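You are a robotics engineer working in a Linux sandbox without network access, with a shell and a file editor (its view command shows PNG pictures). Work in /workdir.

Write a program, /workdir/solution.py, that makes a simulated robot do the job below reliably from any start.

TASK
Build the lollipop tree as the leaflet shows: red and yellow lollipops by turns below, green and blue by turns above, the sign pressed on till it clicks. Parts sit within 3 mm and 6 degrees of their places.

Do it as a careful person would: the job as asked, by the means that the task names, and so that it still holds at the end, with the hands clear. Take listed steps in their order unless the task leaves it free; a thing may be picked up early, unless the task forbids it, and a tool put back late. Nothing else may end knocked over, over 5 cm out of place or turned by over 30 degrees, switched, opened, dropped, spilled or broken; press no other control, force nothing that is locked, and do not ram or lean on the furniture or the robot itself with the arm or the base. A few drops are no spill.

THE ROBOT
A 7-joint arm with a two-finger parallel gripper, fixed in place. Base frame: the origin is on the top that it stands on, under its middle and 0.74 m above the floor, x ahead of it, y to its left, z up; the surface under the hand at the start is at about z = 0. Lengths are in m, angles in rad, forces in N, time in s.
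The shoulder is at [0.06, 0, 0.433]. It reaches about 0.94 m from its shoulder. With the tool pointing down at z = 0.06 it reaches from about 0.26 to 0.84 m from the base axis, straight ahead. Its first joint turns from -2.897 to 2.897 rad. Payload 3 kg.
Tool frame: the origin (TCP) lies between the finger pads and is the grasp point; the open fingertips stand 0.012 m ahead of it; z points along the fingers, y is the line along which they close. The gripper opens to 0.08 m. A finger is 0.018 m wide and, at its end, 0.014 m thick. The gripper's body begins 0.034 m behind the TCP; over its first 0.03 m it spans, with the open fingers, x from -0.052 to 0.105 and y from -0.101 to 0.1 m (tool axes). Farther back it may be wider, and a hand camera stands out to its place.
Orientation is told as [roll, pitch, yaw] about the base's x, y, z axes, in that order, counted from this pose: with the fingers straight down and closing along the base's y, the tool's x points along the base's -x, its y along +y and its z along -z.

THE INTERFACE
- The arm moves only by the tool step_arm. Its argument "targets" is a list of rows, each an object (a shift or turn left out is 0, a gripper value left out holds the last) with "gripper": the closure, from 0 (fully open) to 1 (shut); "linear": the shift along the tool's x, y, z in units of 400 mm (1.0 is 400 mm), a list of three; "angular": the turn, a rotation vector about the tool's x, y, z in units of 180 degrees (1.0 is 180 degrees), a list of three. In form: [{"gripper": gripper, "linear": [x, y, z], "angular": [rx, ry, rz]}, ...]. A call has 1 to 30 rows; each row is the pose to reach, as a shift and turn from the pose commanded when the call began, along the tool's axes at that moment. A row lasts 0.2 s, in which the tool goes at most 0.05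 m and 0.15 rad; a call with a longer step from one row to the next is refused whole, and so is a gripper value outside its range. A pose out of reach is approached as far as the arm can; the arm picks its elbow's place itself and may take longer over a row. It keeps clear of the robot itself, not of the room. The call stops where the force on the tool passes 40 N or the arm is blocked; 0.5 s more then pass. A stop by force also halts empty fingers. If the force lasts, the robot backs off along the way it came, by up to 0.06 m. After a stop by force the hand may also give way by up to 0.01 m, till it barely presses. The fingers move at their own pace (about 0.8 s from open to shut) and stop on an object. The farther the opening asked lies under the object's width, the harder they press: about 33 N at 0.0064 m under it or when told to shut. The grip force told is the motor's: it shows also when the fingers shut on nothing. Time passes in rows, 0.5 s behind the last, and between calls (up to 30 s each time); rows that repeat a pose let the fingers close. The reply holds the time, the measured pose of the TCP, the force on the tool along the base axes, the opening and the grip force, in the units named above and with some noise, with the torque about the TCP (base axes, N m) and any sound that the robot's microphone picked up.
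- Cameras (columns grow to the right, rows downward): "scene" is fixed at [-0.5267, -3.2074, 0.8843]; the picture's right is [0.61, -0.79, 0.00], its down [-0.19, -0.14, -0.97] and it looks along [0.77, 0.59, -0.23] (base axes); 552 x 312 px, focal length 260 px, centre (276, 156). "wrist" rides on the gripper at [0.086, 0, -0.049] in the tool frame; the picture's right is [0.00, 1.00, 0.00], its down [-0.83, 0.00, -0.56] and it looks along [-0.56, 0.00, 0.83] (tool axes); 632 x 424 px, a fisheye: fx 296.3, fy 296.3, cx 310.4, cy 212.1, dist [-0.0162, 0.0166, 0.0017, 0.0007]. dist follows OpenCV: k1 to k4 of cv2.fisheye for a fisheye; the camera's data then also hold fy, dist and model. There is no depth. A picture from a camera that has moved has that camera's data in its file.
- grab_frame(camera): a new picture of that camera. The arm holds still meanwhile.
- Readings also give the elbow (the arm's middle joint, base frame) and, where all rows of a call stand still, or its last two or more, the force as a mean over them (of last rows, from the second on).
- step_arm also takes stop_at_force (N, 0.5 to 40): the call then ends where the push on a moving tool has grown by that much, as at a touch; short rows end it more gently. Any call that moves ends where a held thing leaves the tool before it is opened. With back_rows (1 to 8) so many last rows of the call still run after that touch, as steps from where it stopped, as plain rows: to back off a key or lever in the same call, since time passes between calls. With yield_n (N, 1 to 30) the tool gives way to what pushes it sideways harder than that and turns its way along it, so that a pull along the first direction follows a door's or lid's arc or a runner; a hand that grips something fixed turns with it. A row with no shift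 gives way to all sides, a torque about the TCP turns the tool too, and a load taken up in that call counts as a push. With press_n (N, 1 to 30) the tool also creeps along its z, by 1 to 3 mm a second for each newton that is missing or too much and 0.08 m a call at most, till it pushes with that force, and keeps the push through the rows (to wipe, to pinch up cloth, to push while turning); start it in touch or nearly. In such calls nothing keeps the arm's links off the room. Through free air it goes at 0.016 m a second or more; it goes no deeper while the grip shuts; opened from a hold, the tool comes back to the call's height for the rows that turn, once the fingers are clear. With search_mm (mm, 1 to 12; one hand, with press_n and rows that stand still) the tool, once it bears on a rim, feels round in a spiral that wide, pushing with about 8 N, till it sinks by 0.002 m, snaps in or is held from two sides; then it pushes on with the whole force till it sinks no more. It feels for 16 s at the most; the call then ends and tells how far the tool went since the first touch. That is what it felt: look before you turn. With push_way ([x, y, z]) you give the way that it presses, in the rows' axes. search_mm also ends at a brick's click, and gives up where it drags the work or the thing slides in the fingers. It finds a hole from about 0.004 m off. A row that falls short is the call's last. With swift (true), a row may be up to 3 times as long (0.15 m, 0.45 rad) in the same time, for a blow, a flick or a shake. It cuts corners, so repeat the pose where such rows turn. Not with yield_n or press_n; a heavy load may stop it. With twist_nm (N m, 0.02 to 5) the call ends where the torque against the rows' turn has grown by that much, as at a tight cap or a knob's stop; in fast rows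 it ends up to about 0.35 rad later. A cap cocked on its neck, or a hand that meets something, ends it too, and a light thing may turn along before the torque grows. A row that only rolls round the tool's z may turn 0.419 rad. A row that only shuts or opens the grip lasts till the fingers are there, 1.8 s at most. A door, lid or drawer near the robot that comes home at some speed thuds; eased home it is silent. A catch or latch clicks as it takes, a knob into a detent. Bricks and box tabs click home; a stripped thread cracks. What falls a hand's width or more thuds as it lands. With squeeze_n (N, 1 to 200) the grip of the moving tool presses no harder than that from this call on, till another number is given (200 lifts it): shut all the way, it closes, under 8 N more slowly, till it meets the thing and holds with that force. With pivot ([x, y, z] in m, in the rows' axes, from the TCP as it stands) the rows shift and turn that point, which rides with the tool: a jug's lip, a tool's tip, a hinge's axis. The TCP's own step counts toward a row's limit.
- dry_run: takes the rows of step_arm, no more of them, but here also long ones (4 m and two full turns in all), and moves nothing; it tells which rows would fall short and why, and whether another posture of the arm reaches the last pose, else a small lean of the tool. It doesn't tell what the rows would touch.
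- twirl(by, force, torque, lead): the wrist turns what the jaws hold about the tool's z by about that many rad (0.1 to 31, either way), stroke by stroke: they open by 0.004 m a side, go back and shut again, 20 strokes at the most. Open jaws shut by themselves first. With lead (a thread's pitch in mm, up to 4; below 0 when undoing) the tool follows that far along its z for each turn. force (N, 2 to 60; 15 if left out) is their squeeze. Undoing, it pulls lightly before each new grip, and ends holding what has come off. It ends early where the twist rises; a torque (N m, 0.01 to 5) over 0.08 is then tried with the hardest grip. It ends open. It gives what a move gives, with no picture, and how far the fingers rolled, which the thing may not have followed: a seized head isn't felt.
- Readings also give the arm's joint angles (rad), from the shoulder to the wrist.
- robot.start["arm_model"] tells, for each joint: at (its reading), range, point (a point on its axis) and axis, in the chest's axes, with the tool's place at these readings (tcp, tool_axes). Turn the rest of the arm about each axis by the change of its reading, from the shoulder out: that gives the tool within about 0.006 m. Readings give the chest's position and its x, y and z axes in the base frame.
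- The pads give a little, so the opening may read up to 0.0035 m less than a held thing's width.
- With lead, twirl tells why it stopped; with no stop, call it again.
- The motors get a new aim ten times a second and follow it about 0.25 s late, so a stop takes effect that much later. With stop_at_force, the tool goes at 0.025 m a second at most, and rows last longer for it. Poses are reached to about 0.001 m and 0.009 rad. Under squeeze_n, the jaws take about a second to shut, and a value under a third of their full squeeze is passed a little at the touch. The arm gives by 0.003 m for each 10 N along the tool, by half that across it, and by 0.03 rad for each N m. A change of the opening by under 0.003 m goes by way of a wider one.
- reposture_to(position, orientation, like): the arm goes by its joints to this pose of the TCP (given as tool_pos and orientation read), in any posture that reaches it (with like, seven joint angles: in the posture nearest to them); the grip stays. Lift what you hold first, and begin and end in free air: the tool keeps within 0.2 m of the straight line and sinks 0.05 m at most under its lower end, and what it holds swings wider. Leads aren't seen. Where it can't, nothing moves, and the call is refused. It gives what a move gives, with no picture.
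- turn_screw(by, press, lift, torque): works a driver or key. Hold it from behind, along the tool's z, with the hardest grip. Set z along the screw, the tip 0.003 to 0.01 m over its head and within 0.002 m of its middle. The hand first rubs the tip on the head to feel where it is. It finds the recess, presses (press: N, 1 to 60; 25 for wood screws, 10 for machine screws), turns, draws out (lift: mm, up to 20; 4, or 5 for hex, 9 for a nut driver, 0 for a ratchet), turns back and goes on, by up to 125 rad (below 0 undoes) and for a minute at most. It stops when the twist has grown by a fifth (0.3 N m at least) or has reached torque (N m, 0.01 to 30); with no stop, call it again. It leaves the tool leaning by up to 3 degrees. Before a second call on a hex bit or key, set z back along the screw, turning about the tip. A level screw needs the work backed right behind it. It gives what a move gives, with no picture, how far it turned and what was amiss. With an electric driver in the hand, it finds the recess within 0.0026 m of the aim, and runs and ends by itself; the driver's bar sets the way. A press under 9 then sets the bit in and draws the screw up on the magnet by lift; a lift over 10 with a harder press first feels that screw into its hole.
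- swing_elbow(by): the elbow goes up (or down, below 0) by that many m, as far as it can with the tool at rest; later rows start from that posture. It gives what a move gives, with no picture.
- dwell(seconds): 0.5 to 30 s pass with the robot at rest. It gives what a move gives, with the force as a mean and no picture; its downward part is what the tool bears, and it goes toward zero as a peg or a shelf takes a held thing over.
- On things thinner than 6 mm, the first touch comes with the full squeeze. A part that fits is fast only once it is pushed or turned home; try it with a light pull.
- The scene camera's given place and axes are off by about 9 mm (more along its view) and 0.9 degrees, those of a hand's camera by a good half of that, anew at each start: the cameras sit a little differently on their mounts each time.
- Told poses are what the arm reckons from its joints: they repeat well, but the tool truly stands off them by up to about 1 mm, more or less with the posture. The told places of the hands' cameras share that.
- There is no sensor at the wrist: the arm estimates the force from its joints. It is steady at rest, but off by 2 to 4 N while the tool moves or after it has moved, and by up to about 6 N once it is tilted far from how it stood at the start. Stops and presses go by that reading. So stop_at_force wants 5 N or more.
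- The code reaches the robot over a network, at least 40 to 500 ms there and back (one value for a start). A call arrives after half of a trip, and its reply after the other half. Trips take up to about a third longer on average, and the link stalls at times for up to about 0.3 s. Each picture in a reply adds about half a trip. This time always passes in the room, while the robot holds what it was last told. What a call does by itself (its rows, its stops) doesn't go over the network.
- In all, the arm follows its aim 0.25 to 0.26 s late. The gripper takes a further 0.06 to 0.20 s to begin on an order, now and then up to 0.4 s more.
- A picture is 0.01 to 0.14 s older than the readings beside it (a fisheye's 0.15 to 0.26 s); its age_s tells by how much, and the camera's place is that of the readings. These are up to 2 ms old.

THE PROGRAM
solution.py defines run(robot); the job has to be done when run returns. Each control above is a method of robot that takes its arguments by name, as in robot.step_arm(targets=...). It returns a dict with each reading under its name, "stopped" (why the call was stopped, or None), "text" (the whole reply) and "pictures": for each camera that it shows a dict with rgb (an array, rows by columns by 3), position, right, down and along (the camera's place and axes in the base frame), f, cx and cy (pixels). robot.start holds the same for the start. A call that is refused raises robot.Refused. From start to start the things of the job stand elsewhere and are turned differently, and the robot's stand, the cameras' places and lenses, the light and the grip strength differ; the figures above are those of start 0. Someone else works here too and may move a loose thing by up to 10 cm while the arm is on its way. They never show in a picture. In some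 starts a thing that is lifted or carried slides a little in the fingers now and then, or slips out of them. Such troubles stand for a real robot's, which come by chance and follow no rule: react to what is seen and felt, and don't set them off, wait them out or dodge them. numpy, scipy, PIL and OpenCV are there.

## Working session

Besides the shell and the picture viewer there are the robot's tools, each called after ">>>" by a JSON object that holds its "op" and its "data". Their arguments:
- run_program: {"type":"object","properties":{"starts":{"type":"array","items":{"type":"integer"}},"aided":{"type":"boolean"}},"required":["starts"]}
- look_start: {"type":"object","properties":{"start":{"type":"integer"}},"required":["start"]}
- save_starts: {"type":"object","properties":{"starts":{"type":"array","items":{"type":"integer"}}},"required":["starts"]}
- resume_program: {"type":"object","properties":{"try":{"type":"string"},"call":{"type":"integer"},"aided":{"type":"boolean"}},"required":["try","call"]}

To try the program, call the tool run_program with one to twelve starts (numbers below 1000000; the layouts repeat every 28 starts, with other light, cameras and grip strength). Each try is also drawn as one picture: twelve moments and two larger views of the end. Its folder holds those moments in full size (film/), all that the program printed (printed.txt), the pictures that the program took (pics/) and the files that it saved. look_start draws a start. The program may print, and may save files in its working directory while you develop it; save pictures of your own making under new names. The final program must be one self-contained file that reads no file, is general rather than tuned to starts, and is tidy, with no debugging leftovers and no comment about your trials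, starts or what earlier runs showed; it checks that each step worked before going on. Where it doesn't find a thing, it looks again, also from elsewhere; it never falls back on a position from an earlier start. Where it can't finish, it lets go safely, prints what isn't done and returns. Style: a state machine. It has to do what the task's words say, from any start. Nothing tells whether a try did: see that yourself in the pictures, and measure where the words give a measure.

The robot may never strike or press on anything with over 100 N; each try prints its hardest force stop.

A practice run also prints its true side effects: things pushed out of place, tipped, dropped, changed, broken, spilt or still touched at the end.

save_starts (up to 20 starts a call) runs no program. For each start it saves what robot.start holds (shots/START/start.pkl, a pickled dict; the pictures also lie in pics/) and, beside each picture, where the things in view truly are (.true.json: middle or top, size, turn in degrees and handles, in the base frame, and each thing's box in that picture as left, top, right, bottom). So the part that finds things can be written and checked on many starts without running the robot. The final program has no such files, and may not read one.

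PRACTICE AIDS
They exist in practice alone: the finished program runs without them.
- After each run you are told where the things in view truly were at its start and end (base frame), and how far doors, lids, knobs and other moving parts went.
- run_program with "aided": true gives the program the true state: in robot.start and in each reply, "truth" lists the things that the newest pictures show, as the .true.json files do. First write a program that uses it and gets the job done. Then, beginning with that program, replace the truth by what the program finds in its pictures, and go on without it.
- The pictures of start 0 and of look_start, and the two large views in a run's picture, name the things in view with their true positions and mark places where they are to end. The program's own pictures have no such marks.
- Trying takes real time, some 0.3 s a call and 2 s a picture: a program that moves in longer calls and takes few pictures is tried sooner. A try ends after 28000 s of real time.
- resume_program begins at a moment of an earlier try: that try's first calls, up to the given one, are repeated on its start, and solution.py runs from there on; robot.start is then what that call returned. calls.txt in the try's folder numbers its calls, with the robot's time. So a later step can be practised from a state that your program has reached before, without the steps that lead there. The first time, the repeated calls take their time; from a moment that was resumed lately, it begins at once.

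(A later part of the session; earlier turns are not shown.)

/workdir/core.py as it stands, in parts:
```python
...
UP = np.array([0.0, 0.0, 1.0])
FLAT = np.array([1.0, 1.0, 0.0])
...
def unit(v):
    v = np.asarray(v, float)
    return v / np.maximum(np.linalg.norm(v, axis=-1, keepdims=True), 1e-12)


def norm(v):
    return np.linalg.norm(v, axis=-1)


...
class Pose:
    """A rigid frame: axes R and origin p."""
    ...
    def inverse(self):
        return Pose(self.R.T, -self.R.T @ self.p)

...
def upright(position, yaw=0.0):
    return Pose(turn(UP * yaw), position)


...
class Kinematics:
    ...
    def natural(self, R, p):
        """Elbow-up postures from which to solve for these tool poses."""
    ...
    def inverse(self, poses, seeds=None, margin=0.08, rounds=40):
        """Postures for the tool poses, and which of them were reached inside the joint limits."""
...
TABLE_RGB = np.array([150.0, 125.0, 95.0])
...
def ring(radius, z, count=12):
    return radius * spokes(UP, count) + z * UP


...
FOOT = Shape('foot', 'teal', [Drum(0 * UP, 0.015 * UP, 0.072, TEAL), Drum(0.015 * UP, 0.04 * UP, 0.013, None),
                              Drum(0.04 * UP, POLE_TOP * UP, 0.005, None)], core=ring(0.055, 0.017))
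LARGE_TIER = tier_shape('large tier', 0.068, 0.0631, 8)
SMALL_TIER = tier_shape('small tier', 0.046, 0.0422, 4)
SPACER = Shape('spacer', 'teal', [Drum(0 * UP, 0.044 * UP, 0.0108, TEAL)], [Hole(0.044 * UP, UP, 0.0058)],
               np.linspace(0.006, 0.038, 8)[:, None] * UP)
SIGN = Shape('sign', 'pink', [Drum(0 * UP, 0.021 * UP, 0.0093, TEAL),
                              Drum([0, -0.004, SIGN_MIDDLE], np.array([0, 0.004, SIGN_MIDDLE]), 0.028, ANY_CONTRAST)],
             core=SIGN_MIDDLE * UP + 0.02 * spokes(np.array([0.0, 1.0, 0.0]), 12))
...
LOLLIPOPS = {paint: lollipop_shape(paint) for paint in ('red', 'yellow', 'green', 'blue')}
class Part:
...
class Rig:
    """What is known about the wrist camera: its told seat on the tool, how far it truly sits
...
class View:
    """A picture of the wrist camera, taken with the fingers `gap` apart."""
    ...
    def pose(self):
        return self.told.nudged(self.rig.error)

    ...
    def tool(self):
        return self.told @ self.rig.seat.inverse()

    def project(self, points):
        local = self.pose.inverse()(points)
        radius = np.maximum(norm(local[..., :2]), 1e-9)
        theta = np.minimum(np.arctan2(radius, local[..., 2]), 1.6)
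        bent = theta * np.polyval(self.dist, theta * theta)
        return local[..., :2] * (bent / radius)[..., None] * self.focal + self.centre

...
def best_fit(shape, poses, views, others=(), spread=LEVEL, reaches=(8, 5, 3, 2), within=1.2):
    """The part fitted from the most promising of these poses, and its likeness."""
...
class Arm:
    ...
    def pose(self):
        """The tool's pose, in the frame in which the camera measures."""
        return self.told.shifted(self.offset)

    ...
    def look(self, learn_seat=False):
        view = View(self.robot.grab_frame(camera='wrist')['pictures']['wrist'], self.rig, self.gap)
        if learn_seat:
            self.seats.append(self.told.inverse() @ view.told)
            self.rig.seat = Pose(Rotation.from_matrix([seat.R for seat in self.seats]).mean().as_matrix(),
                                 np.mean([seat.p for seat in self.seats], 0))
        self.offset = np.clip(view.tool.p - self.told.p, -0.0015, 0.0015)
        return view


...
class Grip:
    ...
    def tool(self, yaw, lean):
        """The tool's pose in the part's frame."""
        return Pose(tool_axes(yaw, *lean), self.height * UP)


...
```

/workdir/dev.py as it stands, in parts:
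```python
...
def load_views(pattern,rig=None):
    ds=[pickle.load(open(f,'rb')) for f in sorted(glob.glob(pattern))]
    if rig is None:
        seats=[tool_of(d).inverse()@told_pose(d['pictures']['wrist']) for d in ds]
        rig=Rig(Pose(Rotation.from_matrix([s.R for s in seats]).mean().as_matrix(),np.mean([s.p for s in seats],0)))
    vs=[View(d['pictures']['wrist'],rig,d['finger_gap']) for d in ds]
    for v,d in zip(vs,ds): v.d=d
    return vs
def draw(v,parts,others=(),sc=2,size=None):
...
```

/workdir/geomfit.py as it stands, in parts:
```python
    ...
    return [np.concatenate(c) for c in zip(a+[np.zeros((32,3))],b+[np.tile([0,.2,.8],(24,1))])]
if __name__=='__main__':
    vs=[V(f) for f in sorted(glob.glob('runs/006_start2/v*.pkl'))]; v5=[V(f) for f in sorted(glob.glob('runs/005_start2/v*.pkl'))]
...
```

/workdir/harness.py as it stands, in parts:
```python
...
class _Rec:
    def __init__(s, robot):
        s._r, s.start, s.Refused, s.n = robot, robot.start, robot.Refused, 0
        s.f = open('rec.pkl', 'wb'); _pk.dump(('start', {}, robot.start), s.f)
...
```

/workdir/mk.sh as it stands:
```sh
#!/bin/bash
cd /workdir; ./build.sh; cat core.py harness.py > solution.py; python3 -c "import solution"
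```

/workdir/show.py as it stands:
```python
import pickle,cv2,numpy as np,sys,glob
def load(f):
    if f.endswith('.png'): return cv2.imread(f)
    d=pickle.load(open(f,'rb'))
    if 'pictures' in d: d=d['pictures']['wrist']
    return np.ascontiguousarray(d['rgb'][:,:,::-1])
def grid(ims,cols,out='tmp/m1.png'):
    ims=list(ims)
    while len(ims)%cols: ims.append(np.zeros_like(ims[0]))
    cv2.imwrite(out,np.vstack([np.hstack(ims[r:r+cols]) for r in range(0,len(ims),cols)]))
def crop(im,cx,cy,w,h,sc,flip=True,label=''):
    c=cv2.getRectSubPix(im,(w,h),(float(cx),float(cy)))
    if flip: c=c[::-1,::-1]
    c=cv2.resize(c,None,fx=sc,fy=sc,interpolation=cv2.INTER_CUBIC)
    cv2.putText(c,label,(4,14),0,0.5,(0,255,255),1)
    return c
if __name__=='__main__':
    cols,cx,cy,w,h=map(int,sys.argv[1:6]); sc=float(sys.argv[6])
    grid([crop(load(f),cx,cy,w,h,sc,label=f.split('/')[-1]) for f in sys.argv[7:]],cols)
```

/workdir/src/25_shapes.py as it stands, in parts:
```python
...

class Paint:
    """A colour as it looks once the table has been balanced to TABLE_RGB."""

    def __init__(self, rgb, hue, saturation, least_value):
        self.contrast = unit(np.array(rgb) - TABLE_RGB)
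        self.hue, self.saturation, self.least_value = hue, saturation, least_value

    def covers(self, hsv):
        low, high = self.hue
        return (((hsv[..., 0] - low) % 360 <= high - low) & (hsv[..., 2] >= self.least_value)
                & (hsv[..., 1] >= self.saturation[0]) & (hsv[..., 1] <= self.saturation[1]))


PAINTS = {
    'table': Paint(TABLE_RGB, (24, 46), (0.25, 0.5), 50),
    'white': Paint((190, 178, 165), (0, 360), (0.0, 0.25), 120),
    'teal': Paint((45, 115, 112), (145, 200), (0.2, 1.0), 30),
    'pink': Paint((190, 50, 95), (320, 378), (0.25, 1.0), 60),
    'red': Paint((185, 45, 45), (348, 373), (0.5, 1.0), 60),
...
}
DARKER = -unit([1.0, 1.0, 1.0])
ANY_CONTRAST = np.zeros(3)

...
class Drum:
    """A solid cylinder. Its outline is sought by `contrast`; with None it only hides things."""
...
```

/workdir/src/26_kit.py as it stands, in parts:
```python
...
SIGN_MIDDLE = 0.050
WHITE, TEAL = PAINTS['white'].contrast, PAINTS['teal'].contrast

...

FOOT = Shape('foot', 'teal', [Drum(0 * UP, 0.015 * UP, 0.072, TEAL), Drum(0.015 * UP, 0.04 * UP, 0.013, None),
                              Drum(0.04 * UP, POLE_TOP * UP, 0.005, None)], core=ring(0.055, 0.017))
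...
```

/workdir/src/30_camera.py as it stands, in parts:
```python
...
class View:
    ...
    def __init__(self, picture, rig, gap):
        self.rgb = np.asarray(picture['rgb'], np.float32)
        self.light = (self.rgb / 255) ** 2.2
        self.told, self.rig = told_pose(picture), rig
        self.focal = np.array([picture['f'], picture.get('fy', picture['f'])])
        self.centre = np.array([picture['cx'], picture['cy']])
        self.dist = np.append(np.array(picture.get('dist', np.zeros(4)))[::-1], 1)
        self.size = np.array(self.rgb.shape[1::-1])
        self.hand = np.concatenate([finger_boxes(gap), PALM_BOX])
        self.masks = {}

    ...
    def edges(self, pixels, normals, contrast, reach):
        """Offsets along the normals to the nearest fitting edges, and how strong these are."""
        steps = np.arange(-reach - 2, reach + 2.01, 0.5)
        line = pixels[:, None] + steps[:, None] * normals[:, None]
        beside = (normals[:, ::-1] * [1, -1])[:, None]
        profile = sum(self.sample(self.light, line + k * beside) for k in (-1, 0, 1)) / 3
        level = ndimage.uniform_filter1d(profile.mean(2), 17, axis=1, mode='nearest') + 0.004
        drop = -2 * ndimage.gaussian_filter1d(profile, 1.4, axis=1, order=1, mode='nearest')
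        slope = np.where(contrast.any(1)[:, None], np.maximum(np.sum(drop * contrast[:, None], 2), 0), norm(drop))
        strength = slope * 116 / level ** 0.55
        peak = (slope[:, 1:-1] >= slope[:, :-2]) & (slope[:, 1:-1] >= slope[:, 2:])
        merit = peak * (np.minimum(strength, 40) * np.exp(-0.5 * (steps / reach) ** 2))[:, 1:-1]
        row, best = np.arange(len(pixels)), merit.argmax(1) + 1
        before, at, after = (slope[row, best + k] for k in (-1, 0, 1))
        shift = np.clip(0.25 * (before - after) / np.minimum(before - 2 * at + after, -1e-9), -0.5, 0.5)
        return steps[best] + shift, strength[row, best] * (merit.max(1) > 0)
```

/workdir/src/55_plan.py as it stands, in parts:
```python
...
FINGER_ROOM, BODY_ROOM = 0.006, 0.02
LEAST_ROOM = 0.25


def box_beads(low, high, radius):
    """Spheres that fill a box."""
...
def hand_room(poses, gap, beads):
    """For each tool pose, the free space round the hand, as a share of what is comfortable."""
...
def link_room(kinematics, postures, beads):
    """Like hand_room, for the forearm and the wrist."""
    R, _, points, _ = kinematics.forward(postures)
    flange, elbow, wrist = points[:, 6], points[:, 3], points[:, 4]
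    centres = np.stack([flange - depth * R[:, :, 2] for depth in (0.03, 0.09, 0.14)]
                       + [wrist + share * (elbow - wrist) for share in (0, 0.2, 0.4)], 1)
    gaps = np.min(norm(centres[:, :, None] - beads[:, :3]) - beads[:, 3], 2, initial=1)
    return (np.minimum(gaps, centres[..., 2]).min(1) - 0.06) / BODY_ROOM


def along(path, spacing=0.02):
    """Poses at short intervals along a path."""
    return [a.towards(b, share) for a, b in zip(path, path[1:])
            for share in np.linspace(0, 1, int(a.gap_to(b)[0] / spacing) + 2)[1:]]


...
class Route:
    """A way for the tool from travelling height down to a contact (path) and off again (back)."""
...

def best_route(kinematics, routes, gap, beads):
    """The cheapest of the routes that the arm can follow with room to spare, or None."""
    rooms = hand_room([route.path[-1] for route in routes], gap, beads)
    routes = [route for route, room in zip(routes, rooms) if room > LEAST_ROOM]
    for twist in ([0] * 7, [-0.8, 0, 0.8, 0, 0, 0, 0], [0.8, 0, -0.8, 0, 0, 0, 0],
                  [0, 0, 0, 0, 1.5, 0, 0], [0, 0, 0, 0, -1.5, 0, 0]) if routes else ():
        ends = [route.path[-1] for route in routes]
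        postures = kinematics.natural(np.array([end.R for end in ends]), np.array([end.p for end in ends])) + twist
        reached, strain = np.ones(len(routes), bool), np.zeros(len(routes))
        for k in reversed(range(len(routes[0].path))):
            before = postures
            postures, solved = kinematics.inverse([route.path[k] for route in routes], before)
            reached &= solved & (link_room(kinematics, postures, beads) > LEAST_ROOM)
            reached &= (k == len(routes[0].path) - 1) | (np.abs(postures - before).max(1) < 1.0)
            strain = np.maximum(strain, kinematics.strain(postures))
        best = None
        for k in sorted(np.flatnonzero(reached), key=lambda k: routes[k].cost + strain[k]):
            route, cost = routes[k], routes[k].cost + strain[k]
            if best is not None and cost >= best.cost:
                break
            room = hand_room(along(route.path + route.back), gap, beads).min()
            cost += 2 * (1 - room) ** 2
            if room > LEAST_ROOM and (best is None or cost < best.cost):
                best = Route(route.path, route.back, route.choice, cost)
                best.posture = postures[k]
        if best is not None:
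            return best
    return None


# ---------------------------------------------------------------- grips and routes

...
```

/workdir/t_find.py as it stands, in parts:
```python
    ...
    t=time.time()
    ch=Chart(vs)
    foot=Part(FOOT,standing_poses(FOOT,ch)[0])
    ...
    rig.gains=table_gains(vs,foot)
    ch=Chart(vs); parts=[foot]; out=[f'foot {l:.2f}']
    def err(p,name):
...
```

>>> {"op": "run_program", "data": {"starts": [2]}}

```text
start 2: the program ran to its end; ended at 0 s after 0 calls; force stops 0; side effects: none; picture: runs/009_start2/film.png
truly, at the start (base frame, m): tree foot middle [0.531, -0.127, 0.093], turned 154.0 degrees; large lollipop middle [0.638, -0.536, 0.055], turned 105.0 degrees; large lollipop middle [0.28, 0.022, 0.055], turned -174.0 degrees; large lollipop middle [0.577, -0.502, 0.055], turned -175.0 degrees; large lollipop middle [0.291, -0.045, 0.055], turned -94.0 degrees; large lollipop middle [0.212, 0.009, 0.055], turned -54.0 degrees; large lollipop middle [0.613, -0.443, 0.055], turned -55.0 degrees; large lollipop middle [0.32, -0.004, 0.055], turned 26.0 degrees; large lollipop middle [0.589, -0.549, 0.055], turned 25.0 degrees; large tier middle [0.725, -0.277, 0.017], turned 163.0 degrees; large lollipop middle [0.24, 0.051, 0.055], turned 146.0 degrees; large lollipop middle [0.625, -0.491, 0.055], turned 145.0 degrees; large lollipop middle [0.565, -0.456, 0.055], turned -175.0 degrees; large lollipop middle [0.252, -0.018, 0.055], turned -94.0 degrees; small tier middle [0.47, 0.032, 0.017], turned 135.0 degrees; spacer tube middle [0.36, 0.082, 0.034], turned 114.0 degrees
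truly, at the end (base frame, m): tree foot middle [0.531, -0.127, 0.093], turned 154.0 degrees; large lollipop middle [0.638, -0.536, 0.055], turned 105.0 degrees; large lollipop middle [0.28, 0.022, 0.055], turned -174.0 degrees; large lollipop middle [0.577, -0.502, 0.055], turned -175.0 degrees; large lollipop middle [0.291, -0.045, 0.055], turned -94.0 degrees; large lollipop middle [0.212, 0.009, 0.055], turned -54.0 degrees; large lollipop middle [0.613, -0.443, 0.055], turned -55.0 degrees; large lollipop middle [0.32, -0.004, 0.055], turned 26.0 degrees; large lollipop middle [0.589, -0.549, 0.055], turned 25.0 degrees; large tier middle [0.725, -0.277, 0.017], turned 163.0 degrees; large lollipop middle [0.24, 0.051, 0.055], turned 146.0 degrees; large lollipop middle [0.625, -0.491, 0.055], turned 145.0 degrees; large lollipop middle [0.565, -0.456, 0.055], turned -175.0 degrees; large lollipop middle [0.252, -0.018, 0.055], turned -94.0 degrees; small tier middle [0.47, 0.032, 0.017], turned 135.0 degrees; spacer tube middle [0.36, 0.082, 0.034], turned 114.0 degrees
Traceback (most recent call last):
  File "solution.py", line 1311, in run
    try: _run(rec)
         ~~~~^^^^^
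  File "solution.py", line 1249, in run
    Job(robot).run()
    ~~~~~~~~~~~~~~^^
  File "solution.py", line 1043, in run
    state = state()
  File "solution.py", line 1280, in w
    _log(f'[{n}] t={getattr(rec, "clock", 0):.0f} {name}', self.part.shape.name if self.part else '')
                   ^^^^^^^^^^^^^^^^^^^^^^^^^^^^^^
TypeError: unsupported format string passed to function.__format__

calls 0 clock <function _Rec.__getattr__.<locals>.f at 0x7f4dc58fbce0> real 0
```

```bash
cd /workdir && sed -i 's/s._r, s.start, s.Refused, s.n = robot, robot.start, robot.Refused, 0/s._r, s.start, s.Refused, s.n, s.clock = robot, robot.start, robot.Refused, 0, 0/' harness.py && ./mk.sh
```

```text
(no output)
```

>>> {"op": "run_program", "data": {"starts": [2]}}

```text
start 2: the program ran to its end; ended at 68 s after 47 calls; force stops 0; side effects: lt low is still touched; picture: runs/010_start2/film.png
truly, at the start (base frame, m): tree foot middle [0.531, -0.127, 0.093], turned 154.0 degrees; large lollipop middle [0.638, -0.536, 0.055], turned 105.0 degrees; large lollipop middle [0.28, 0.022, 0.055], turned -174.0 degrees; large lollipop middle [0.577, -0.502, 0.055], turned -175.0 degrees; large lollipop middle [0.291, -0.045, 0.055], turned -94.0 degrees; large lollipop middle [0.212, 0.009, 0.055], turned -54.0 degrees; large lollipop middle [0.613, -0.443, 0.055], turned -55.0 degrees; large lollipop middle [0.32, -0.004, 0.055], turned 26.0 degrees; large lollipop middle [0.589, -0.549, 0.055], turned 25.0 degrees; large tier middle [0.725, -0.277, 0.017], turned 163.0 degrees; large lollipop middle [0.24, 0.051, 0.055], turned 146.0 degrees; large lollipop middle [0.625, -0.491, 0.055], turned 145.0 degrees; large lollipop middle [0.565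, -0.456, 0.055], turned -175.0 degrees; large lollipop middle [0.252, -0.018, 0.055], turned -94.0 degrees; small tier middle [0.47, 0.032, 0.017], turned 135.0 degrees; spacer tube middle [0.36, 0.082, 0.034], turned 114.0 degrees
truly, at the end (base frame, m): tree foot middle [0.531, -0.127, 0.093], turned 154.0 degrees; large lollipop middle [0.638, -0.536, 0.055], turned 105.0 degrees; large lollipop middle [0.28, 0.022, 0.055], turned -174.0 degrees; large lollipop middle [0.577, -0.502, 0.055], turned -175.0 degrees; large lollipop middle [0.291, -0.045, 0.055], turned -94.0 degrees; large lollipop middle [0.212, 0.009, 0.055], turned -54.0 degrees; large lollipop middle [0.613, -0.443, 0.055], turned -55.0 degrees; large lollipop middle [0.32, -0.004, 0.055], turned 26.0 degrees; large lollipop middle [0.589, -0.549, 0.055], turned 25.0 degrees; large tier middle [0.527, -0.131, 0.383], turned -165.0 degrees; large lollipop middle [0.24, 0.051, 0.055], turned 146.0 degrees; large lollipop middle [0.625, -0.491, 0.055], turned 145.0 degrees; large lollipop middle [0.565, -0.456, 0.055], turned -175.0 degrees; large lollipop middle [0.252, -0.018, 0.055], turned -94.0 degrees; small tier middle [0.47, 0.032, 0.017], turned 135.0 degrees; spacer tube middle [0.36, 0.082, 0.034], turned 114.0 degrees
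The tree is no longer where it was.
calls 47 clock 68.0 real 77
```

```bash
cd /workdir && cat > rec.py <<'E'
from dev import *
import sys
np.set_printoptions(precision=2,suppress=True,linewidth=200)
SH={s.name:s for s in [FOOT,LARGE_TIER,SMALL_TIER,SPACER,SIGN,*LOLLIPOPS.values()]}
def rundir(r): return sorted(glob.glob(f'runs/{r}*'))[-1]
class Run:
    def __init__(s,r):
        s.dir=rundir(r); s.calls=[]
        with open(s.dir+'/rec.pkl','rb') as f:
            while True:
                try: s.calls.append(pickle.load(f))
                except Exception: break
        try: s.fits=pickle.load(open(s.dir+'/fits.pkl','rb'))
        except Exception: s.fits=[]
    def state(s,n):
        while not isinstance(s.calls[n][2],dict) or 'finger_gap' not in s.calls[n][2]: n-=1
        return s.calls[n][2]
    def looks(s): return [n for n,c in enumerate(s.calls) if c[0]=='grab_frame']
    def view(s,n):
        f=min(s.fits,key=lambda f:abs(f[0]-n)); rig=Rig(Pose(f[9],f[10])); rig.error,rig.gains=f[7],f[8]
        return View(s.calls[n][2]['pictures']['wrist'],rig,s.state(n)['finger_gap'])
    def parts(s,n,prior=False): return [Part(SH[f[1]],Pose(*(f[4:6] if prior else f[2:4]))) for f in s.fits if f[0]==n and f[1] in SH]
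if __name__=='__main__':
    R=Run(sys.argv[1]); cols=int(sys.argv[2]); sc=float(sys.argv[3]); box=list(map(int,sys.argv[4].split(','))) if ',' in sys.argv[4] else None; ims=[]
    for a in sys.argv[5:]:
        n=int(a.rstrip('r')); v=R.view(n); P=[] if a.endswith('r') else R.parts(n)
        im=draw(v,P,P,sc=sc)
        if box: x,y,w,h=[int(b*sc) for b in box]; im=np.ascontiguousarray(im[y:y+h,x:x+w])
        cv2.putText(im,a,(4,14),0,0.5,(0,255,255),1); ims.append(im)
    show.grid(ims,cols)
E
cat runs/010_start2/log.txt | cut -c1-400; python3 rec.py 010 2 1.5 - 38 41 44 47
```

```text
[0] t=0 seek_foot 
[2] t=1 survey 
   loose [('large ', [725.8, -276.4, 0.0]), ('spacer', [360.0, 82.5, 12.0]), ('small ', [470.1, 33.3, 0.0]), ('sign', [330.8, 146.8, 12.0]), ('red lo', [320.0, -2.3, 89.0]), ('red lo', [637.8, -534.4, 89.0]), ('red lo', [212.4, 10.5, 89.0]), ('red lo', [577.7, -500.7, 89.0]), ('yellow', [290.9, -43.6, 89.0]), ('yellow', [613.9, -442.8, 89.0]), ('yellow', [279.1, 22.5, 89.0]), ('yellow', [589.5, -5
[27] t=29 choose 
   route large tier [725.8, -276.4, 0.0] (5.93 (0.0 0.0)) 0.0 [-0.39  0.58 -0.    1.31 -0.    1.24 -0.53] 0.2s
[27] t=29 approach large tier
   fit@31 large tier score 0.98 shift [-0.1, 0.3, 0.0] turn [-0.0, -0.0, 0.0]
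   fit@33 large tier score 0.95 shift [-0.1, 0.1, 0.0] turn [-0.0, -0.0, 0.0]
[33] t=50 grasp large tier
[37] t=56 carry large tier
   fit@38 large tier score 0.78 shift [-0.2, -0.2, 1.2] turn [-0.0, 0.2, 1.3]
   route large tier [726.5, -275.7, 118.9] 1.05 0.0 [-0.26 -0.15 -0.    2.32  0.    0.96 -0.94] 6.5s
[40] t=61 align large tier
   fit@42 large tier score 0.88 shift [-0.0, 0.0, -0.0] turn [0.0, -0.0, 0.1]
   fit@42 foot score 0.79 shift [-0.7, -0.9, 0.0] turn [-0.0, -0.0, 0.0]
   fit@44 large tier score 0.87 shift [0.0, -0.0, -0.0] turn [0.0, 0.0, 0.1]
   fit@44 foot score 0.62 shift [-3.6, -2.8, -0.0] turn [0.0, 0.0, -0.0]
   fit@46 large tier score 0.85 shift [-0.0, 0.0, -0.0] turn [0.1, 0.0, 0.1]
   fit@46 foot score 0.45 shift [3.7, 3.6, 0.0] turn [0.0, 0.0, 0.0]
   SETBACK The tree is no longer where it was. | None
[46] t=66 finish large tierTraceback (most recent call last):
  File "/workdir/rec.py", line 26, in <module>
    n=int(a.rstrip('r')); v=R.view(n); P=[] if a.endswith('r') else R.parts(n)
                            ~~~~~~^^^
  File "/workdir/rec.py", line 21, in view
    return View(s.calls[n][2]['pictures']['wrist'],rig,s.state(n)['finger_gap'])
                ~~~~~~~~~~~~~~~~~~~~~~~~~^^^^^^^^^
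KeyError: 'wrist'
```

```bash
cd /workdir && python3 rec.py 010 2 1.5 - 38 42 44 46
```

```text
(no output)
```

View /workdir/tmp/m1.png

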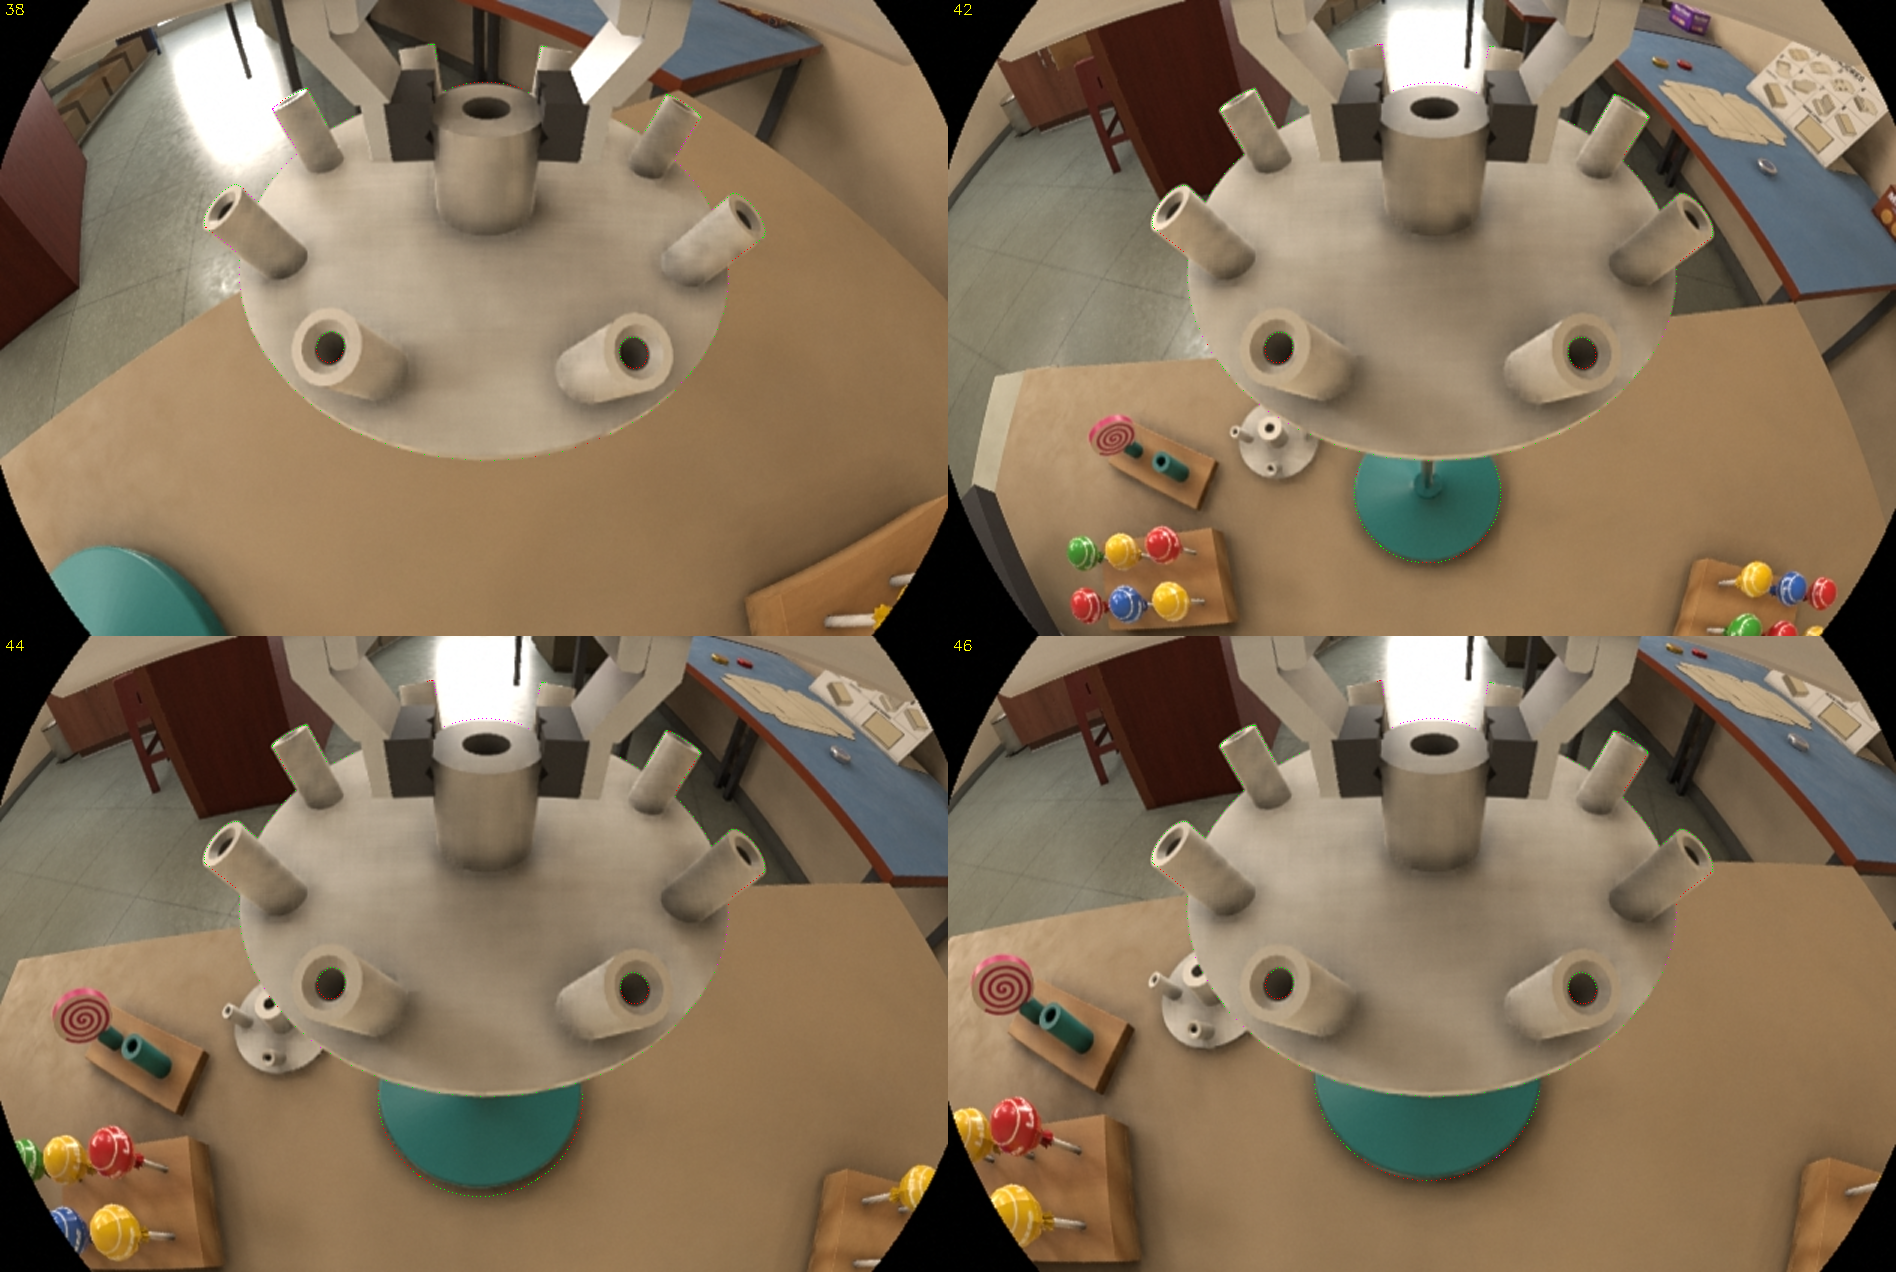

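```bash
cd /workdir && cat > t_v.py <<'E'
from rec import *
R=Run('010'); ims=[]
foot=Part(FOOT,upright([0.5308,-0.1262,0]))
for n in (6,9,44,46):
    if n not in R.looks(): n=min(R.looks(),key=lambda k:abs(k-n))
    v=R.view(n); 
    c=v.project(foot.pose.p+0.01*UP+0.04*unit(v.tool.R[:,0]*FLAT))
    L=v.light*(v.rig.gains**2.2).astype(np.float32); t=(TABLE_RGB/255)**2.2
    ch=L[...,1]+L[...,2]-L[...,0]*(t[1]+t[2])/t[0]
    ratio=ch/(L.sum(2)+0.01)
    for im in (np.clip(v.rgb*1.6,0,255)[:,:,::-1],np.repeat(np.clip(ch*900+60,0,255)[...,None],3,2),np.repeat(np.clip(ratio*200+60,0,255)[...,None],3,2)):
        im=cv2.resize(im.astype(np.uint8),None,fx=3,fy=3,interpolation=cv2.INTER_CUBIC)
        for z,col in ((0,(0,0,255)),(0.015,(0,255,255))):
            for q in v.project(foot.pose(ring(0.072,z,60))): cv2.circle(im,tuple(np.round(q*3+1).astype(int)),1,col,-1)
        ims.append(show.crop(im,c[0]*3,c[1]*3,600,330,1))
show.grid(ims,3)
E
python3 t_v.py
```

```text
(no output)
```

View /workdir/tmp/m1.png

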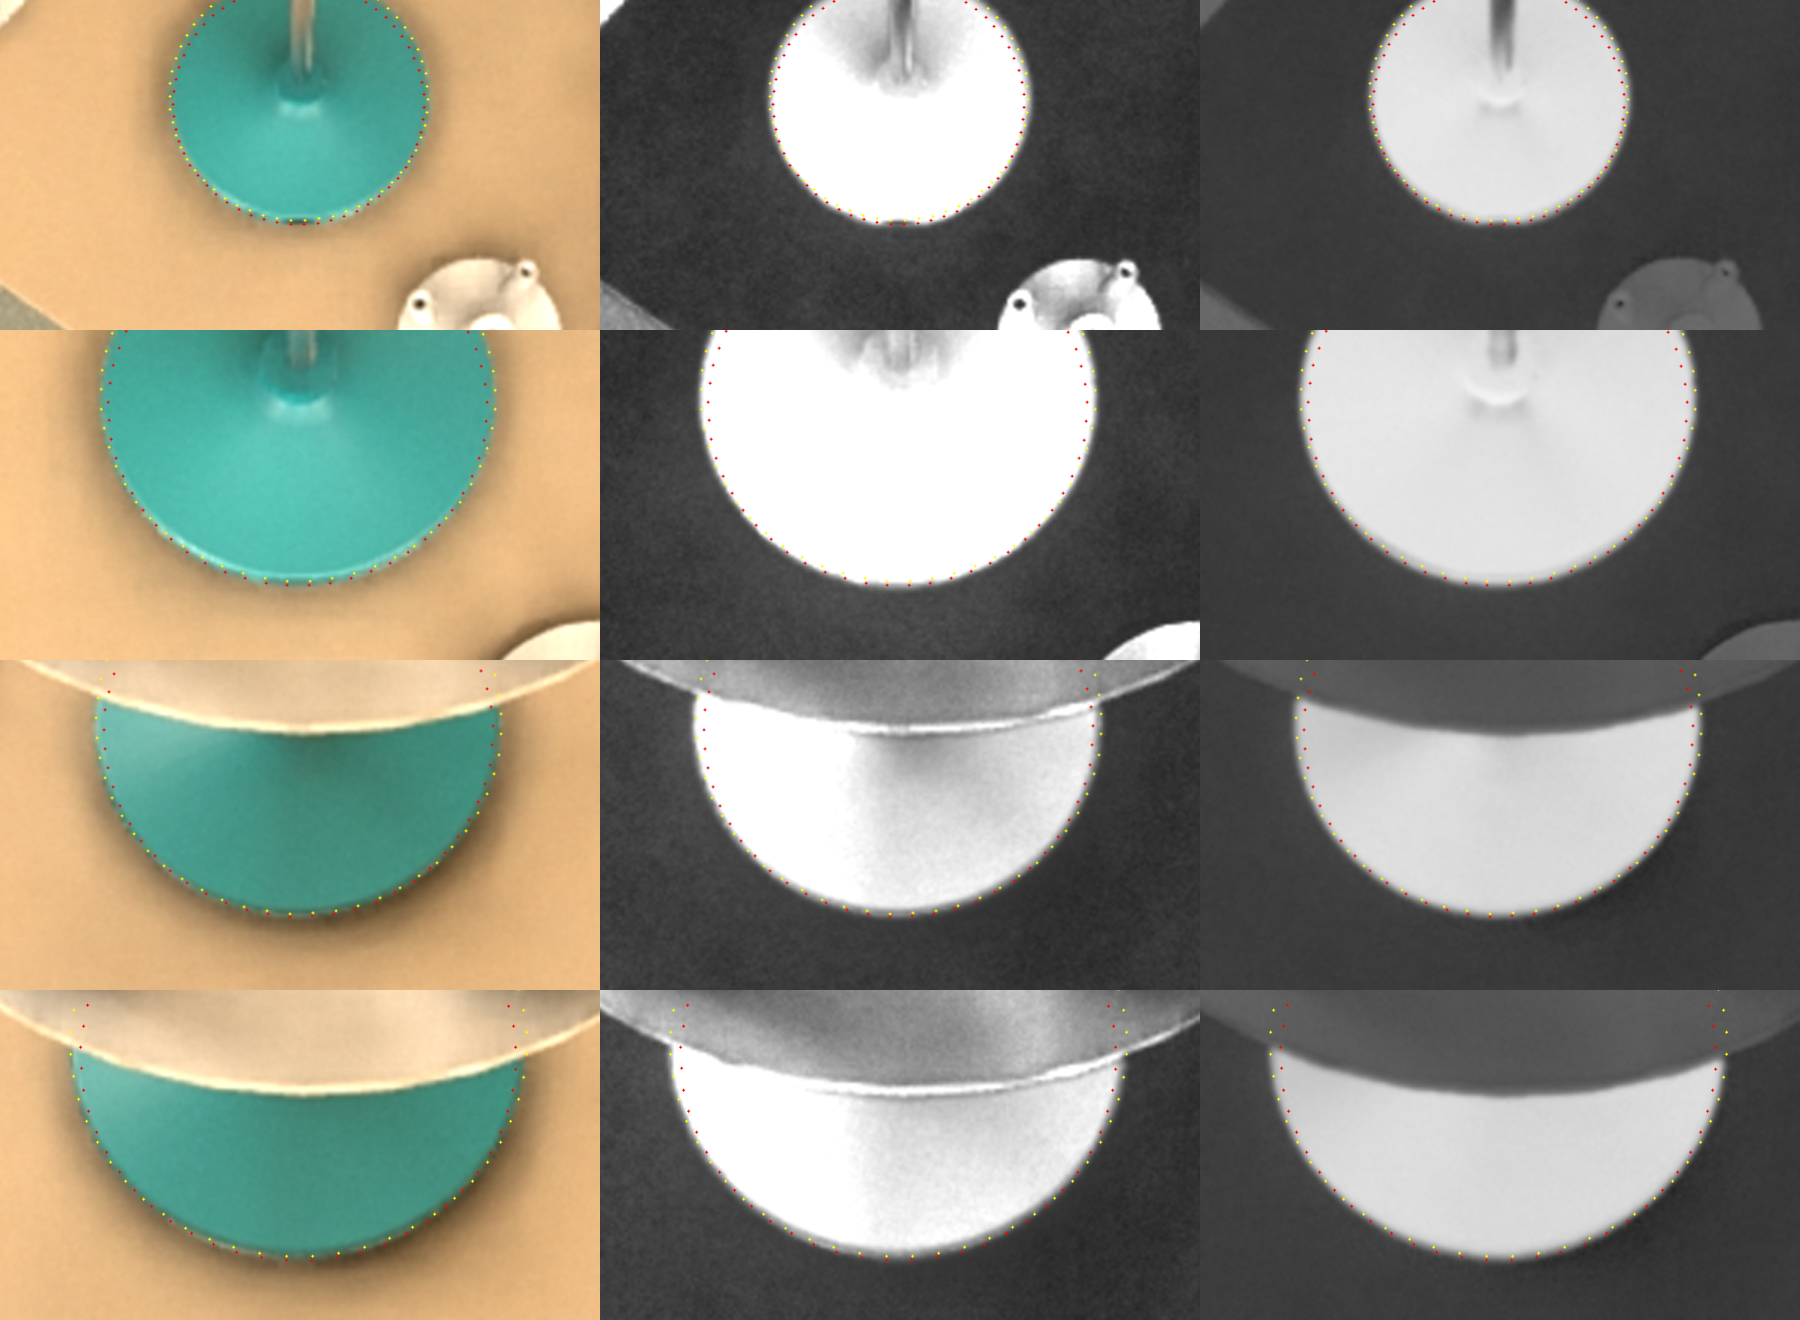

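```bash
cd /workdir && python3 - <<'E'
p='/workdir/src/25_shapes.py'; s=open(p).read()
s=s.replace('''class Paint:
    """A colour as it looks once the table has been balanced to TABLE_RGB."""

    def __init__(self, rgb, hue, saturation, least_value):
        self.contrast = unit(np.array(rgb) - TABLE_RGB)
''','''def linear(rgb):
    return (np.asarray(rgb, np.float32) / 255) ** 2.2


def tint(light):
    """Colour without brightness, which shadows leave alone."""
    return light / (light.sum(-1, keepdims=True) + 0.01)


class Paint:
    """A colour as it looks once the table has been balanced to TABLE_RGB. Its contrast is the
    change at an edge against the table: three numbers for the light, three for the tint."""

    def __init__(self, rgb, hue, saturation, least_value):
        self.contrast = np.append(np.zeros(3), unit(tint(linear(rgb)) - tint(linear(TABLE_RGB))))
''')
s=s.replace('''DARKER = -unit([1.0, 1.0, 1.0])
ANY_CONTRAST = np.zeros(3)''','''WHITER = unit([4.0, 5.0, 7.0, 0.0, 0.0, 0.0])
DARKER = -unit([1.0, 1.0, 1.0, 0.0, 0.0, 0.0])
ANY_CONTRAST = np.zeros(6)''')
open(p,'w').write(s)
p='/workdir/src/26_kit.py'; s=open(p).read()
s=s.replace("WHITE, TEAL = PAINTS['white'].contrast, PAINTS['teal'].contrast","TEAL = PAINTS['teal'].contrast").replace("WHITE)","WHITER)")
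open(p,'w').write(s)
p='/workdir/src/30_camera.py'; s=open(p).read()
s=s.replace("self.light = (self.rgb / 255) ** 2.2","self.light = linear(self.rgb)")
s=s.replace('''        drop = -2 * ndimage.gaussian_filter1d(profile, 1.4, axis=1, order=1, mode='nearest')
        slope = np.where(contrast.any(1)[:, None], np.maximum(np.sum(drop * contrast[:, None], 2), 0), norm(drop))
        strength = slope * 116 / level ** 0.55
        peak = (slope[:, 1:-1] >= slope[:, :-2]) & (slope[:, 1:-1] >= slope[:, 2:])
        merit = peak * (np.minimum(strength, 40) * np.exp(-0.5 * (steps / reach) ** 2))[:, 1:-1]
''','''        drop = -ndimage.gaussian_filter1d(np.concatenate([profile, tint(profile)], 2), 1.4, 1, 1, mode='nearest')
        slope = np.where(contrast.any(1)[:, None], np.maximum(np.sum(drop * contrast[:, None], 2), 0),
                         norm(drop[..., :3]))
        strength = slope * np.where(contrast[:, 3:].any(1)[:, None], 600, 232 / level ** 0.55)
        peak = (slope[:, 1:-1] >= slope[:, :-2]) & (slope[:, 1:-1] >= slope[:, 2:])
        merit = peak * (np.minimum(strength, 40) * np.exp(-0.5 * (steps / reach) ** 2))[:, 1:-1]
''')
open(p,'w').write(s)
p='/workdir/src/55_plan.py'; s=open(p).read()
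a=s.index('def best_route'); b=s.index('# ---------------------------------------------------------------- grips')
s=s[:a]+'''def tightness(room):
    return 2 * (1 - room) ** 2


def best_route(kinematics, routes, gap, beads):
    """The cheapest of the routes that the arm can follow with room to spare, or None."""
    if not routes:
        return None
    beads = beads[norm((beads[:, :3] - routes[0].path[-1].p) * FLAT) < 0.45]
    rooms = hand_room([route.path[-1] for route in routes], gap, beads)
    routes, rooms = [route for route, room in zip(routes, rooms) if room > LEAST_ROOM], rooms[rooms > LEAST_ROOM]
    for twist in ARM_TWISTS if routes else ():
        ends = [route.path[-1] for route in routes]
        postures = kinematics.natural(np.array([end.R for end in ends]), np.array([end.p for end in ends])) + twist
        reached, strain = np.ones(len(routes), bool), np.zeros(len(routes))
        for k in reversed(range(len(routes[0].path))):
            before = postures
            postures, solved = kinematics.inverse([route.path[k] for route in routes], before)
            reached &= solved & (link_room(kinematics, postures, beads) > LEAST_ROOM)
            reached &= (k == len(routes[0].path) - 1) | (np.abs(postures - before).max(1) < 1.0)
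            strain = np.maximum(strain, kinematics.strain(postures))
        costs, best = np.array([route.cost for route in routes]) + strain, None
        for k in sorted(np.flatnonzero(reached), key=lambda k: costs[k] + tightness(rooms[k])):
            if best is not None and costs[k] + tightness(rooms[k]) > best.cost - 0.05:
                break
            route = routes[k]
            room = hand_room(along(route.path + route.back), gap, beads).min()
            if room > LEAST_ROOM and (best is None or costs[k] + tightness(room) < best.cost):
                best = Route(route.path, route.back, route.choice, costs[k] + tightness(room))
                best.posture = postures[k]
        if best is not None:
            return best
    return None


'''+s[b:]
s=s.replace("LEAST_ROOM = 0.25\n","""LEAST_ROOM = 0.25
ARM_TWISTS = np.array([[0, 0, 0, 0, 0, 0, 0], [-0.8, 0, 0.8, 0, 0, 0, 0], [0.8, 0, -0.8, 0, 0, 0, 0],
                       [0, 0, 0, 0, 1.5, 0, 0], [0, 0, 0, 0, -1.5, 0, 0]])
""")
s=s.replace('''    gaps = np.min(norm(centres[:, :, None] - beads[:, :3]) - beads[:, 3], 2, initial=1)
''','''    beads = beads[beads[:, 2] > centres[..., 2].min() - 0.16]
    gaps = np.min(norm(centres[:, :, None] - beads[:, :3]) - beads[:, 3], 2, initial=1)
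''')
open(p,'w').write(s)
E
./mk.sh; sed -i 's/ch=Chart(vs)$/ch=Chart(vs,np.array([0.4,0,0]),0.8)/; s/ch=Chart(vs); parts/ch=Chart(vs,foot.pose.p,0.75); parts/; /^    im=/,$d' t_find.py; python3 t_find.py; cat > t_v.py <<'E'
from rec import *
R=Run('010'); ims=[]
for n in (42,44,46):
    v=R.view(n); L=R.parts(n)[0]
    p,s=best_fit(FOOT,[upright([0.5308,-0.1262,0])],[v],[L]); print(p.pose.p*1000,s)
E
python3 t_v.py
```

```text
0 10.2 foot 1.00 0.97 0.94 spacer 0.69(3) sign 0.68(5) r 0.78(2) 0.74(2) 0.72(2) 0.78(3) 0.00(696) y 0.42(1) 0.63(3) 0.52(2) 0.57(3) g 0.84(2) 0.71(2) b 0.87(1) 0.76(2)
1 10.1 foot 0.99 0.96 0.97 spacer 0.80(2) sign 0.75(3) r 0.68(1) 0.76(1) 0.73(1) 0.71(1) y 0.58(3) 0.49(1) 0.56(1) 0.65(1) g 0.78(1) 0.83(1) b 0.83(0) 0.81(2) 0.06(649) 0.04(630) 0.03(634) 0.02(596)
3 10.0 foot 1.00 0.98 0.97 spacer 0.91(3) sign 0.88(4) r 0.89(3) 0.74(2) 0.71(4) 0.76(3) 0.37(240) y 0.71(1) 0.70(1) 0.66(5) 0.61(6) g 0.84(2) 0.80(3) b 0.96(1) 0.69(4) 0.13(423) 0.22(560) 0.11(524) 0.14(442)
6 9.9 foot 1.00 0.97 0.98 spacer 0.97(1) sign 0.81(1) r 0.74(0) 0.84(0) 0.83(2) 0.88(1) y 0.69(2) 0.61(1) 0.69(2) 0.64(4) g 0.98(1) 0.76(1) b 0.97(2) 0.83(1)
10 10.2 foot 1.00 0.97 0.99 spacer 0.95(1) sign 0.82(2) r 0.74(1) 0.77(0) 0.89(0) 0.70(0) y 0.56(3) 0.65(2) 0.60(0) 0.66(0) g 0.85(0) 0.78(0) b 0.90(2) 0.83(1)
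11 10.5 foot 1.00 0.95 0.96 spacer 0.65(2) sign 0.74(3) r 0.71(1) 0.71(2) 0.74(1) 0.63(1) y 0.56(3) 0.54(1) 0.51(1) 0.58(6) g 0.84(0) 0.72(2) b 0.83(1) 0.72(2)
15 10.5 foot 1.00 0.97 0.97 spacer 0.69(2) sign 0.69(3) r 0.73(1) 0.78(2) 0.63(3) 0.83(2) 0.20(191) y 0.45(2) 0.33(5) 0.48(4) 0.57(3) g 0.78(2) 0.64(3) b 0.81(2) 0.75(2)
18 10.8 foot 1.00 0.98 0.98 spacer 0.91(1) sign 0.78(2) r 0.71(1) 0.83(1) 0.78(1) 0.79(1) 0.25(204) 0.33(204) y 0.61(1) 0.45(2) 0.63(1) 0.50(6) g 0.81(1) 0.89(0) b 0.85(2) 0.76(1)
21 11.4 foot 0.99 0.98 0.95 spacer 0.91(2) sign 0.78(3) r 0.73(1) 0.69(1) 0.81(2) 0.67(2) 0.31(138) y 0.53(4) 0.60(1) 0.53(1) 0.56(3) g 0.84(0) 0.75(2) b 0.86(1) 0.77(1) 0.03(643) 0.02(547) 0.01(710) 0.02(640)
27 10.8 foot 1.00 0.96 0.95 spacer 0.96(3) sign 0.79(2) r 0.66(2) 0.75(1) 0.67(1) 0.81(1) y 0.60(2) 0.61(2) 0.60(1) 0.59(3) g 0.85(1) 0.74(2) b 0.85(1) 0.77(2)
[ 530.68 -126.38   -0.  ] 1.0
[ 530.32 -125.91    0.  ] 1.0
[ 530.81 -125.72    0.  ] 0.9375
```

```bash
cd /workdir && python3 - <<'E'
p='/workdir/src/25_shapes.py'; s=open(p).read()
s=s.replace('''        self.contrast = np.append(np.zeros(3), unit(tint(linear(rgb)) - tint(linear(TABLE_RGB))))
''','''        light, table = linear(rgb), linear(TABLE_RGB)
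        self.contrast = np.append(0.6 * unit(light - table), 0.5 * unit(tint(light) - tint(table)))
''')
open(p,'w').write(s)
p='/workdir/src/26_kit.py'; s=open(p).read()
s=s.replace("Drum(0 * UP, 0.015 * UP, 0.072, TEAL)","Drum(0 * UP, 0.015 * UP, 0.072, TEAL_TINT)").replace("TEAL = PAINTS['teal'].contrast","TEAL = PAINTS['teal'].contrast\nTEAL_TINT = TEAL * [0, 0, 0, 2, 2, 2]")
open(p,'w').write(s)
p='/workdir/src/30_camera.py'; s=open(p).read()
a=s.index("        level = ndimage")
s=s[:a]+'''        level = ndimage.uniform_filter1d(profile.mean(2), 17, axis=1, mode='nearest')[..., None] + 0.004
        drop = -ndimage.gaussian_filter1d(np.concatenate([profile, tint(profile)], 2), 1.4, 1, 1, mode='nearest')
        drop = np.concatenate([drop[..., :3] * 232 / level ** 0.55, drop[..., 3:] * 600], 2)
        strength = np.where(contrast.any(1)[:, None], np.maximum(np.sum(drop * contrast[:, None], 2), 0),
                            norm(drop[..., :3]))
        peak = (strength[:, 1:-1] >= strength[:, :-2]) & (strength[:, 1:-1] >= strength[:, 2:])
        merit = peak * (np.minimum(strength, 40) * np.exp(-0.5 * (steps / reach) ** 2))[:, 1:-1]
        row, best = np.arange(len(pixels)), merit.argmax(1) + 1
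        before, at, after = (strength[row, best + k] for k in (-1, 0, 1))
        shift = np.clip(0.25 * (before - after) / np.minimum(before - 2 * at + after, -1e-9), -0.5, 0.5)
        return steps[best] + shift, at * (merit.max(1) > 0)
'''
open(p,'w').write(s)
E
./mk.sh;  python3 t_find.py
```

```text
0 11.4 foot 1.00 0.97 0.95 spacer 0.95(2) sign 0.84(5) r 0.85(2) 0.81(2) 0.78(1) 0.80(2) 0.00(698) y 0.84(2) 0.69(2) 0.92(2) 0.92(1) g 0.78(2) 0.77(2) b 0.89(0) 0.83(2)
1 11.9 foot 0.99 0.96 0.97 spacer 0.97(2) sign 0.87(2) r 0.76(1) 0.80(1) 0.78(1) 0.80(1) y 0.81(2) 0.85(1) 0.94(0) 0.80(1) g 0.70(1) 0.78(1) b 0.86(0) 0.86(1) 0.08(646) 0.04(631) 0.03(634) 0.06(680)
3 12.0 foot 1.00 0.98 0.97 spacer 1.00(2) sign 0.95(4) r 0.94(2) 0.83(2) 0.74(4) 0.77(2) 0.33(240) y 0.86(1) 0.92(1) 0.79(3) 0.86(2) g 0.79(3) 0.75(3) b 0.96(1) 0.77(3) 0.12(423) 0.21(560) 0.14(441) 0.05(522)
6 12.1 foot 1.00 0.97 0.98 spacer 0.97(1) sign 0.87(1) r 0.81(1) 0.85(0) 0.86(2) 0.92(1) y 0.79(1) 0.85(1) 0.99(2) 0.91(2) g 0.85(1) 0.74(1) b 0.97(2) 0.85(1)
10 11.7 foot 1.00 0.98 0.99 spacer 0.99(1) sign 0.88(2) r 0.85(1) 0.86(0) 0.92(0) 0.81(1) y 0.85(2) 0.84(2) 0.97(1) 0.91(2) g 0.74(0) 0.74(1) b 0.94(2) 0.86(1)
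11 12.2 foot 1.00 0.96 0.96 spacer 0.99(1) sign 0.83(3) r 0.75(1) 0.74(2) 0.75(1) 0.73(1) y 0.69(2) 0.87(2) 0.86(1) 0.84(2) g 0.78(1) 0.68(1) b 0.85(1) 0.73(1)
15 11.2 foot 1.00 0.97 0.97 spacer 0.95(2) sign 0.86(3) r 0.82(1) 0.86(2) 0.71(1) 0.86(2) 0.21(190) y 0.85(1) 0.72(0) 0.90(1) 0.86(2) g 0.77(2) 0.60(2) b 0.85(2) 0.80(2)
18 11.1 foot 1.00 0.98 0.98 spacer 1.00(1) sign 0.88(2) r 0.80(1) 0.90(0) 0.84(1) 0.83(1) 0.19(204) y 0.85(1) 0.75(1) 0.82(2) 0.94(2) g 0.79(1) 0.82(0) b 0.87(2) 0.79(0)
21 11.5 foot 0.99 0.98 0.95 spacer 0.97(2) sign 0.87(2) r 0.81(1) 0.76(1) 0.86(2) 0.72(1) 0.29(139) y 0.73(1) 0.88(1) 0.88(1) 0.81(2) g 0.83(0) 0.71(1) b 0.88(1) 0.80(1) 0.02(646) 0.02(546) 0.02(710) 0.03(640)
27 11.4 foot 1.00 0.97 0.96 spacer 0.96(2) sign 0.89(2) r 0.70(1) 0.80(1) 0.72(1) 0.81(1) y 0.73(1) 0.90(2) 0.91(0) 0.85(1) g 0.81(1) 0.75(1) b 0.86(0) 0.81(2)
```

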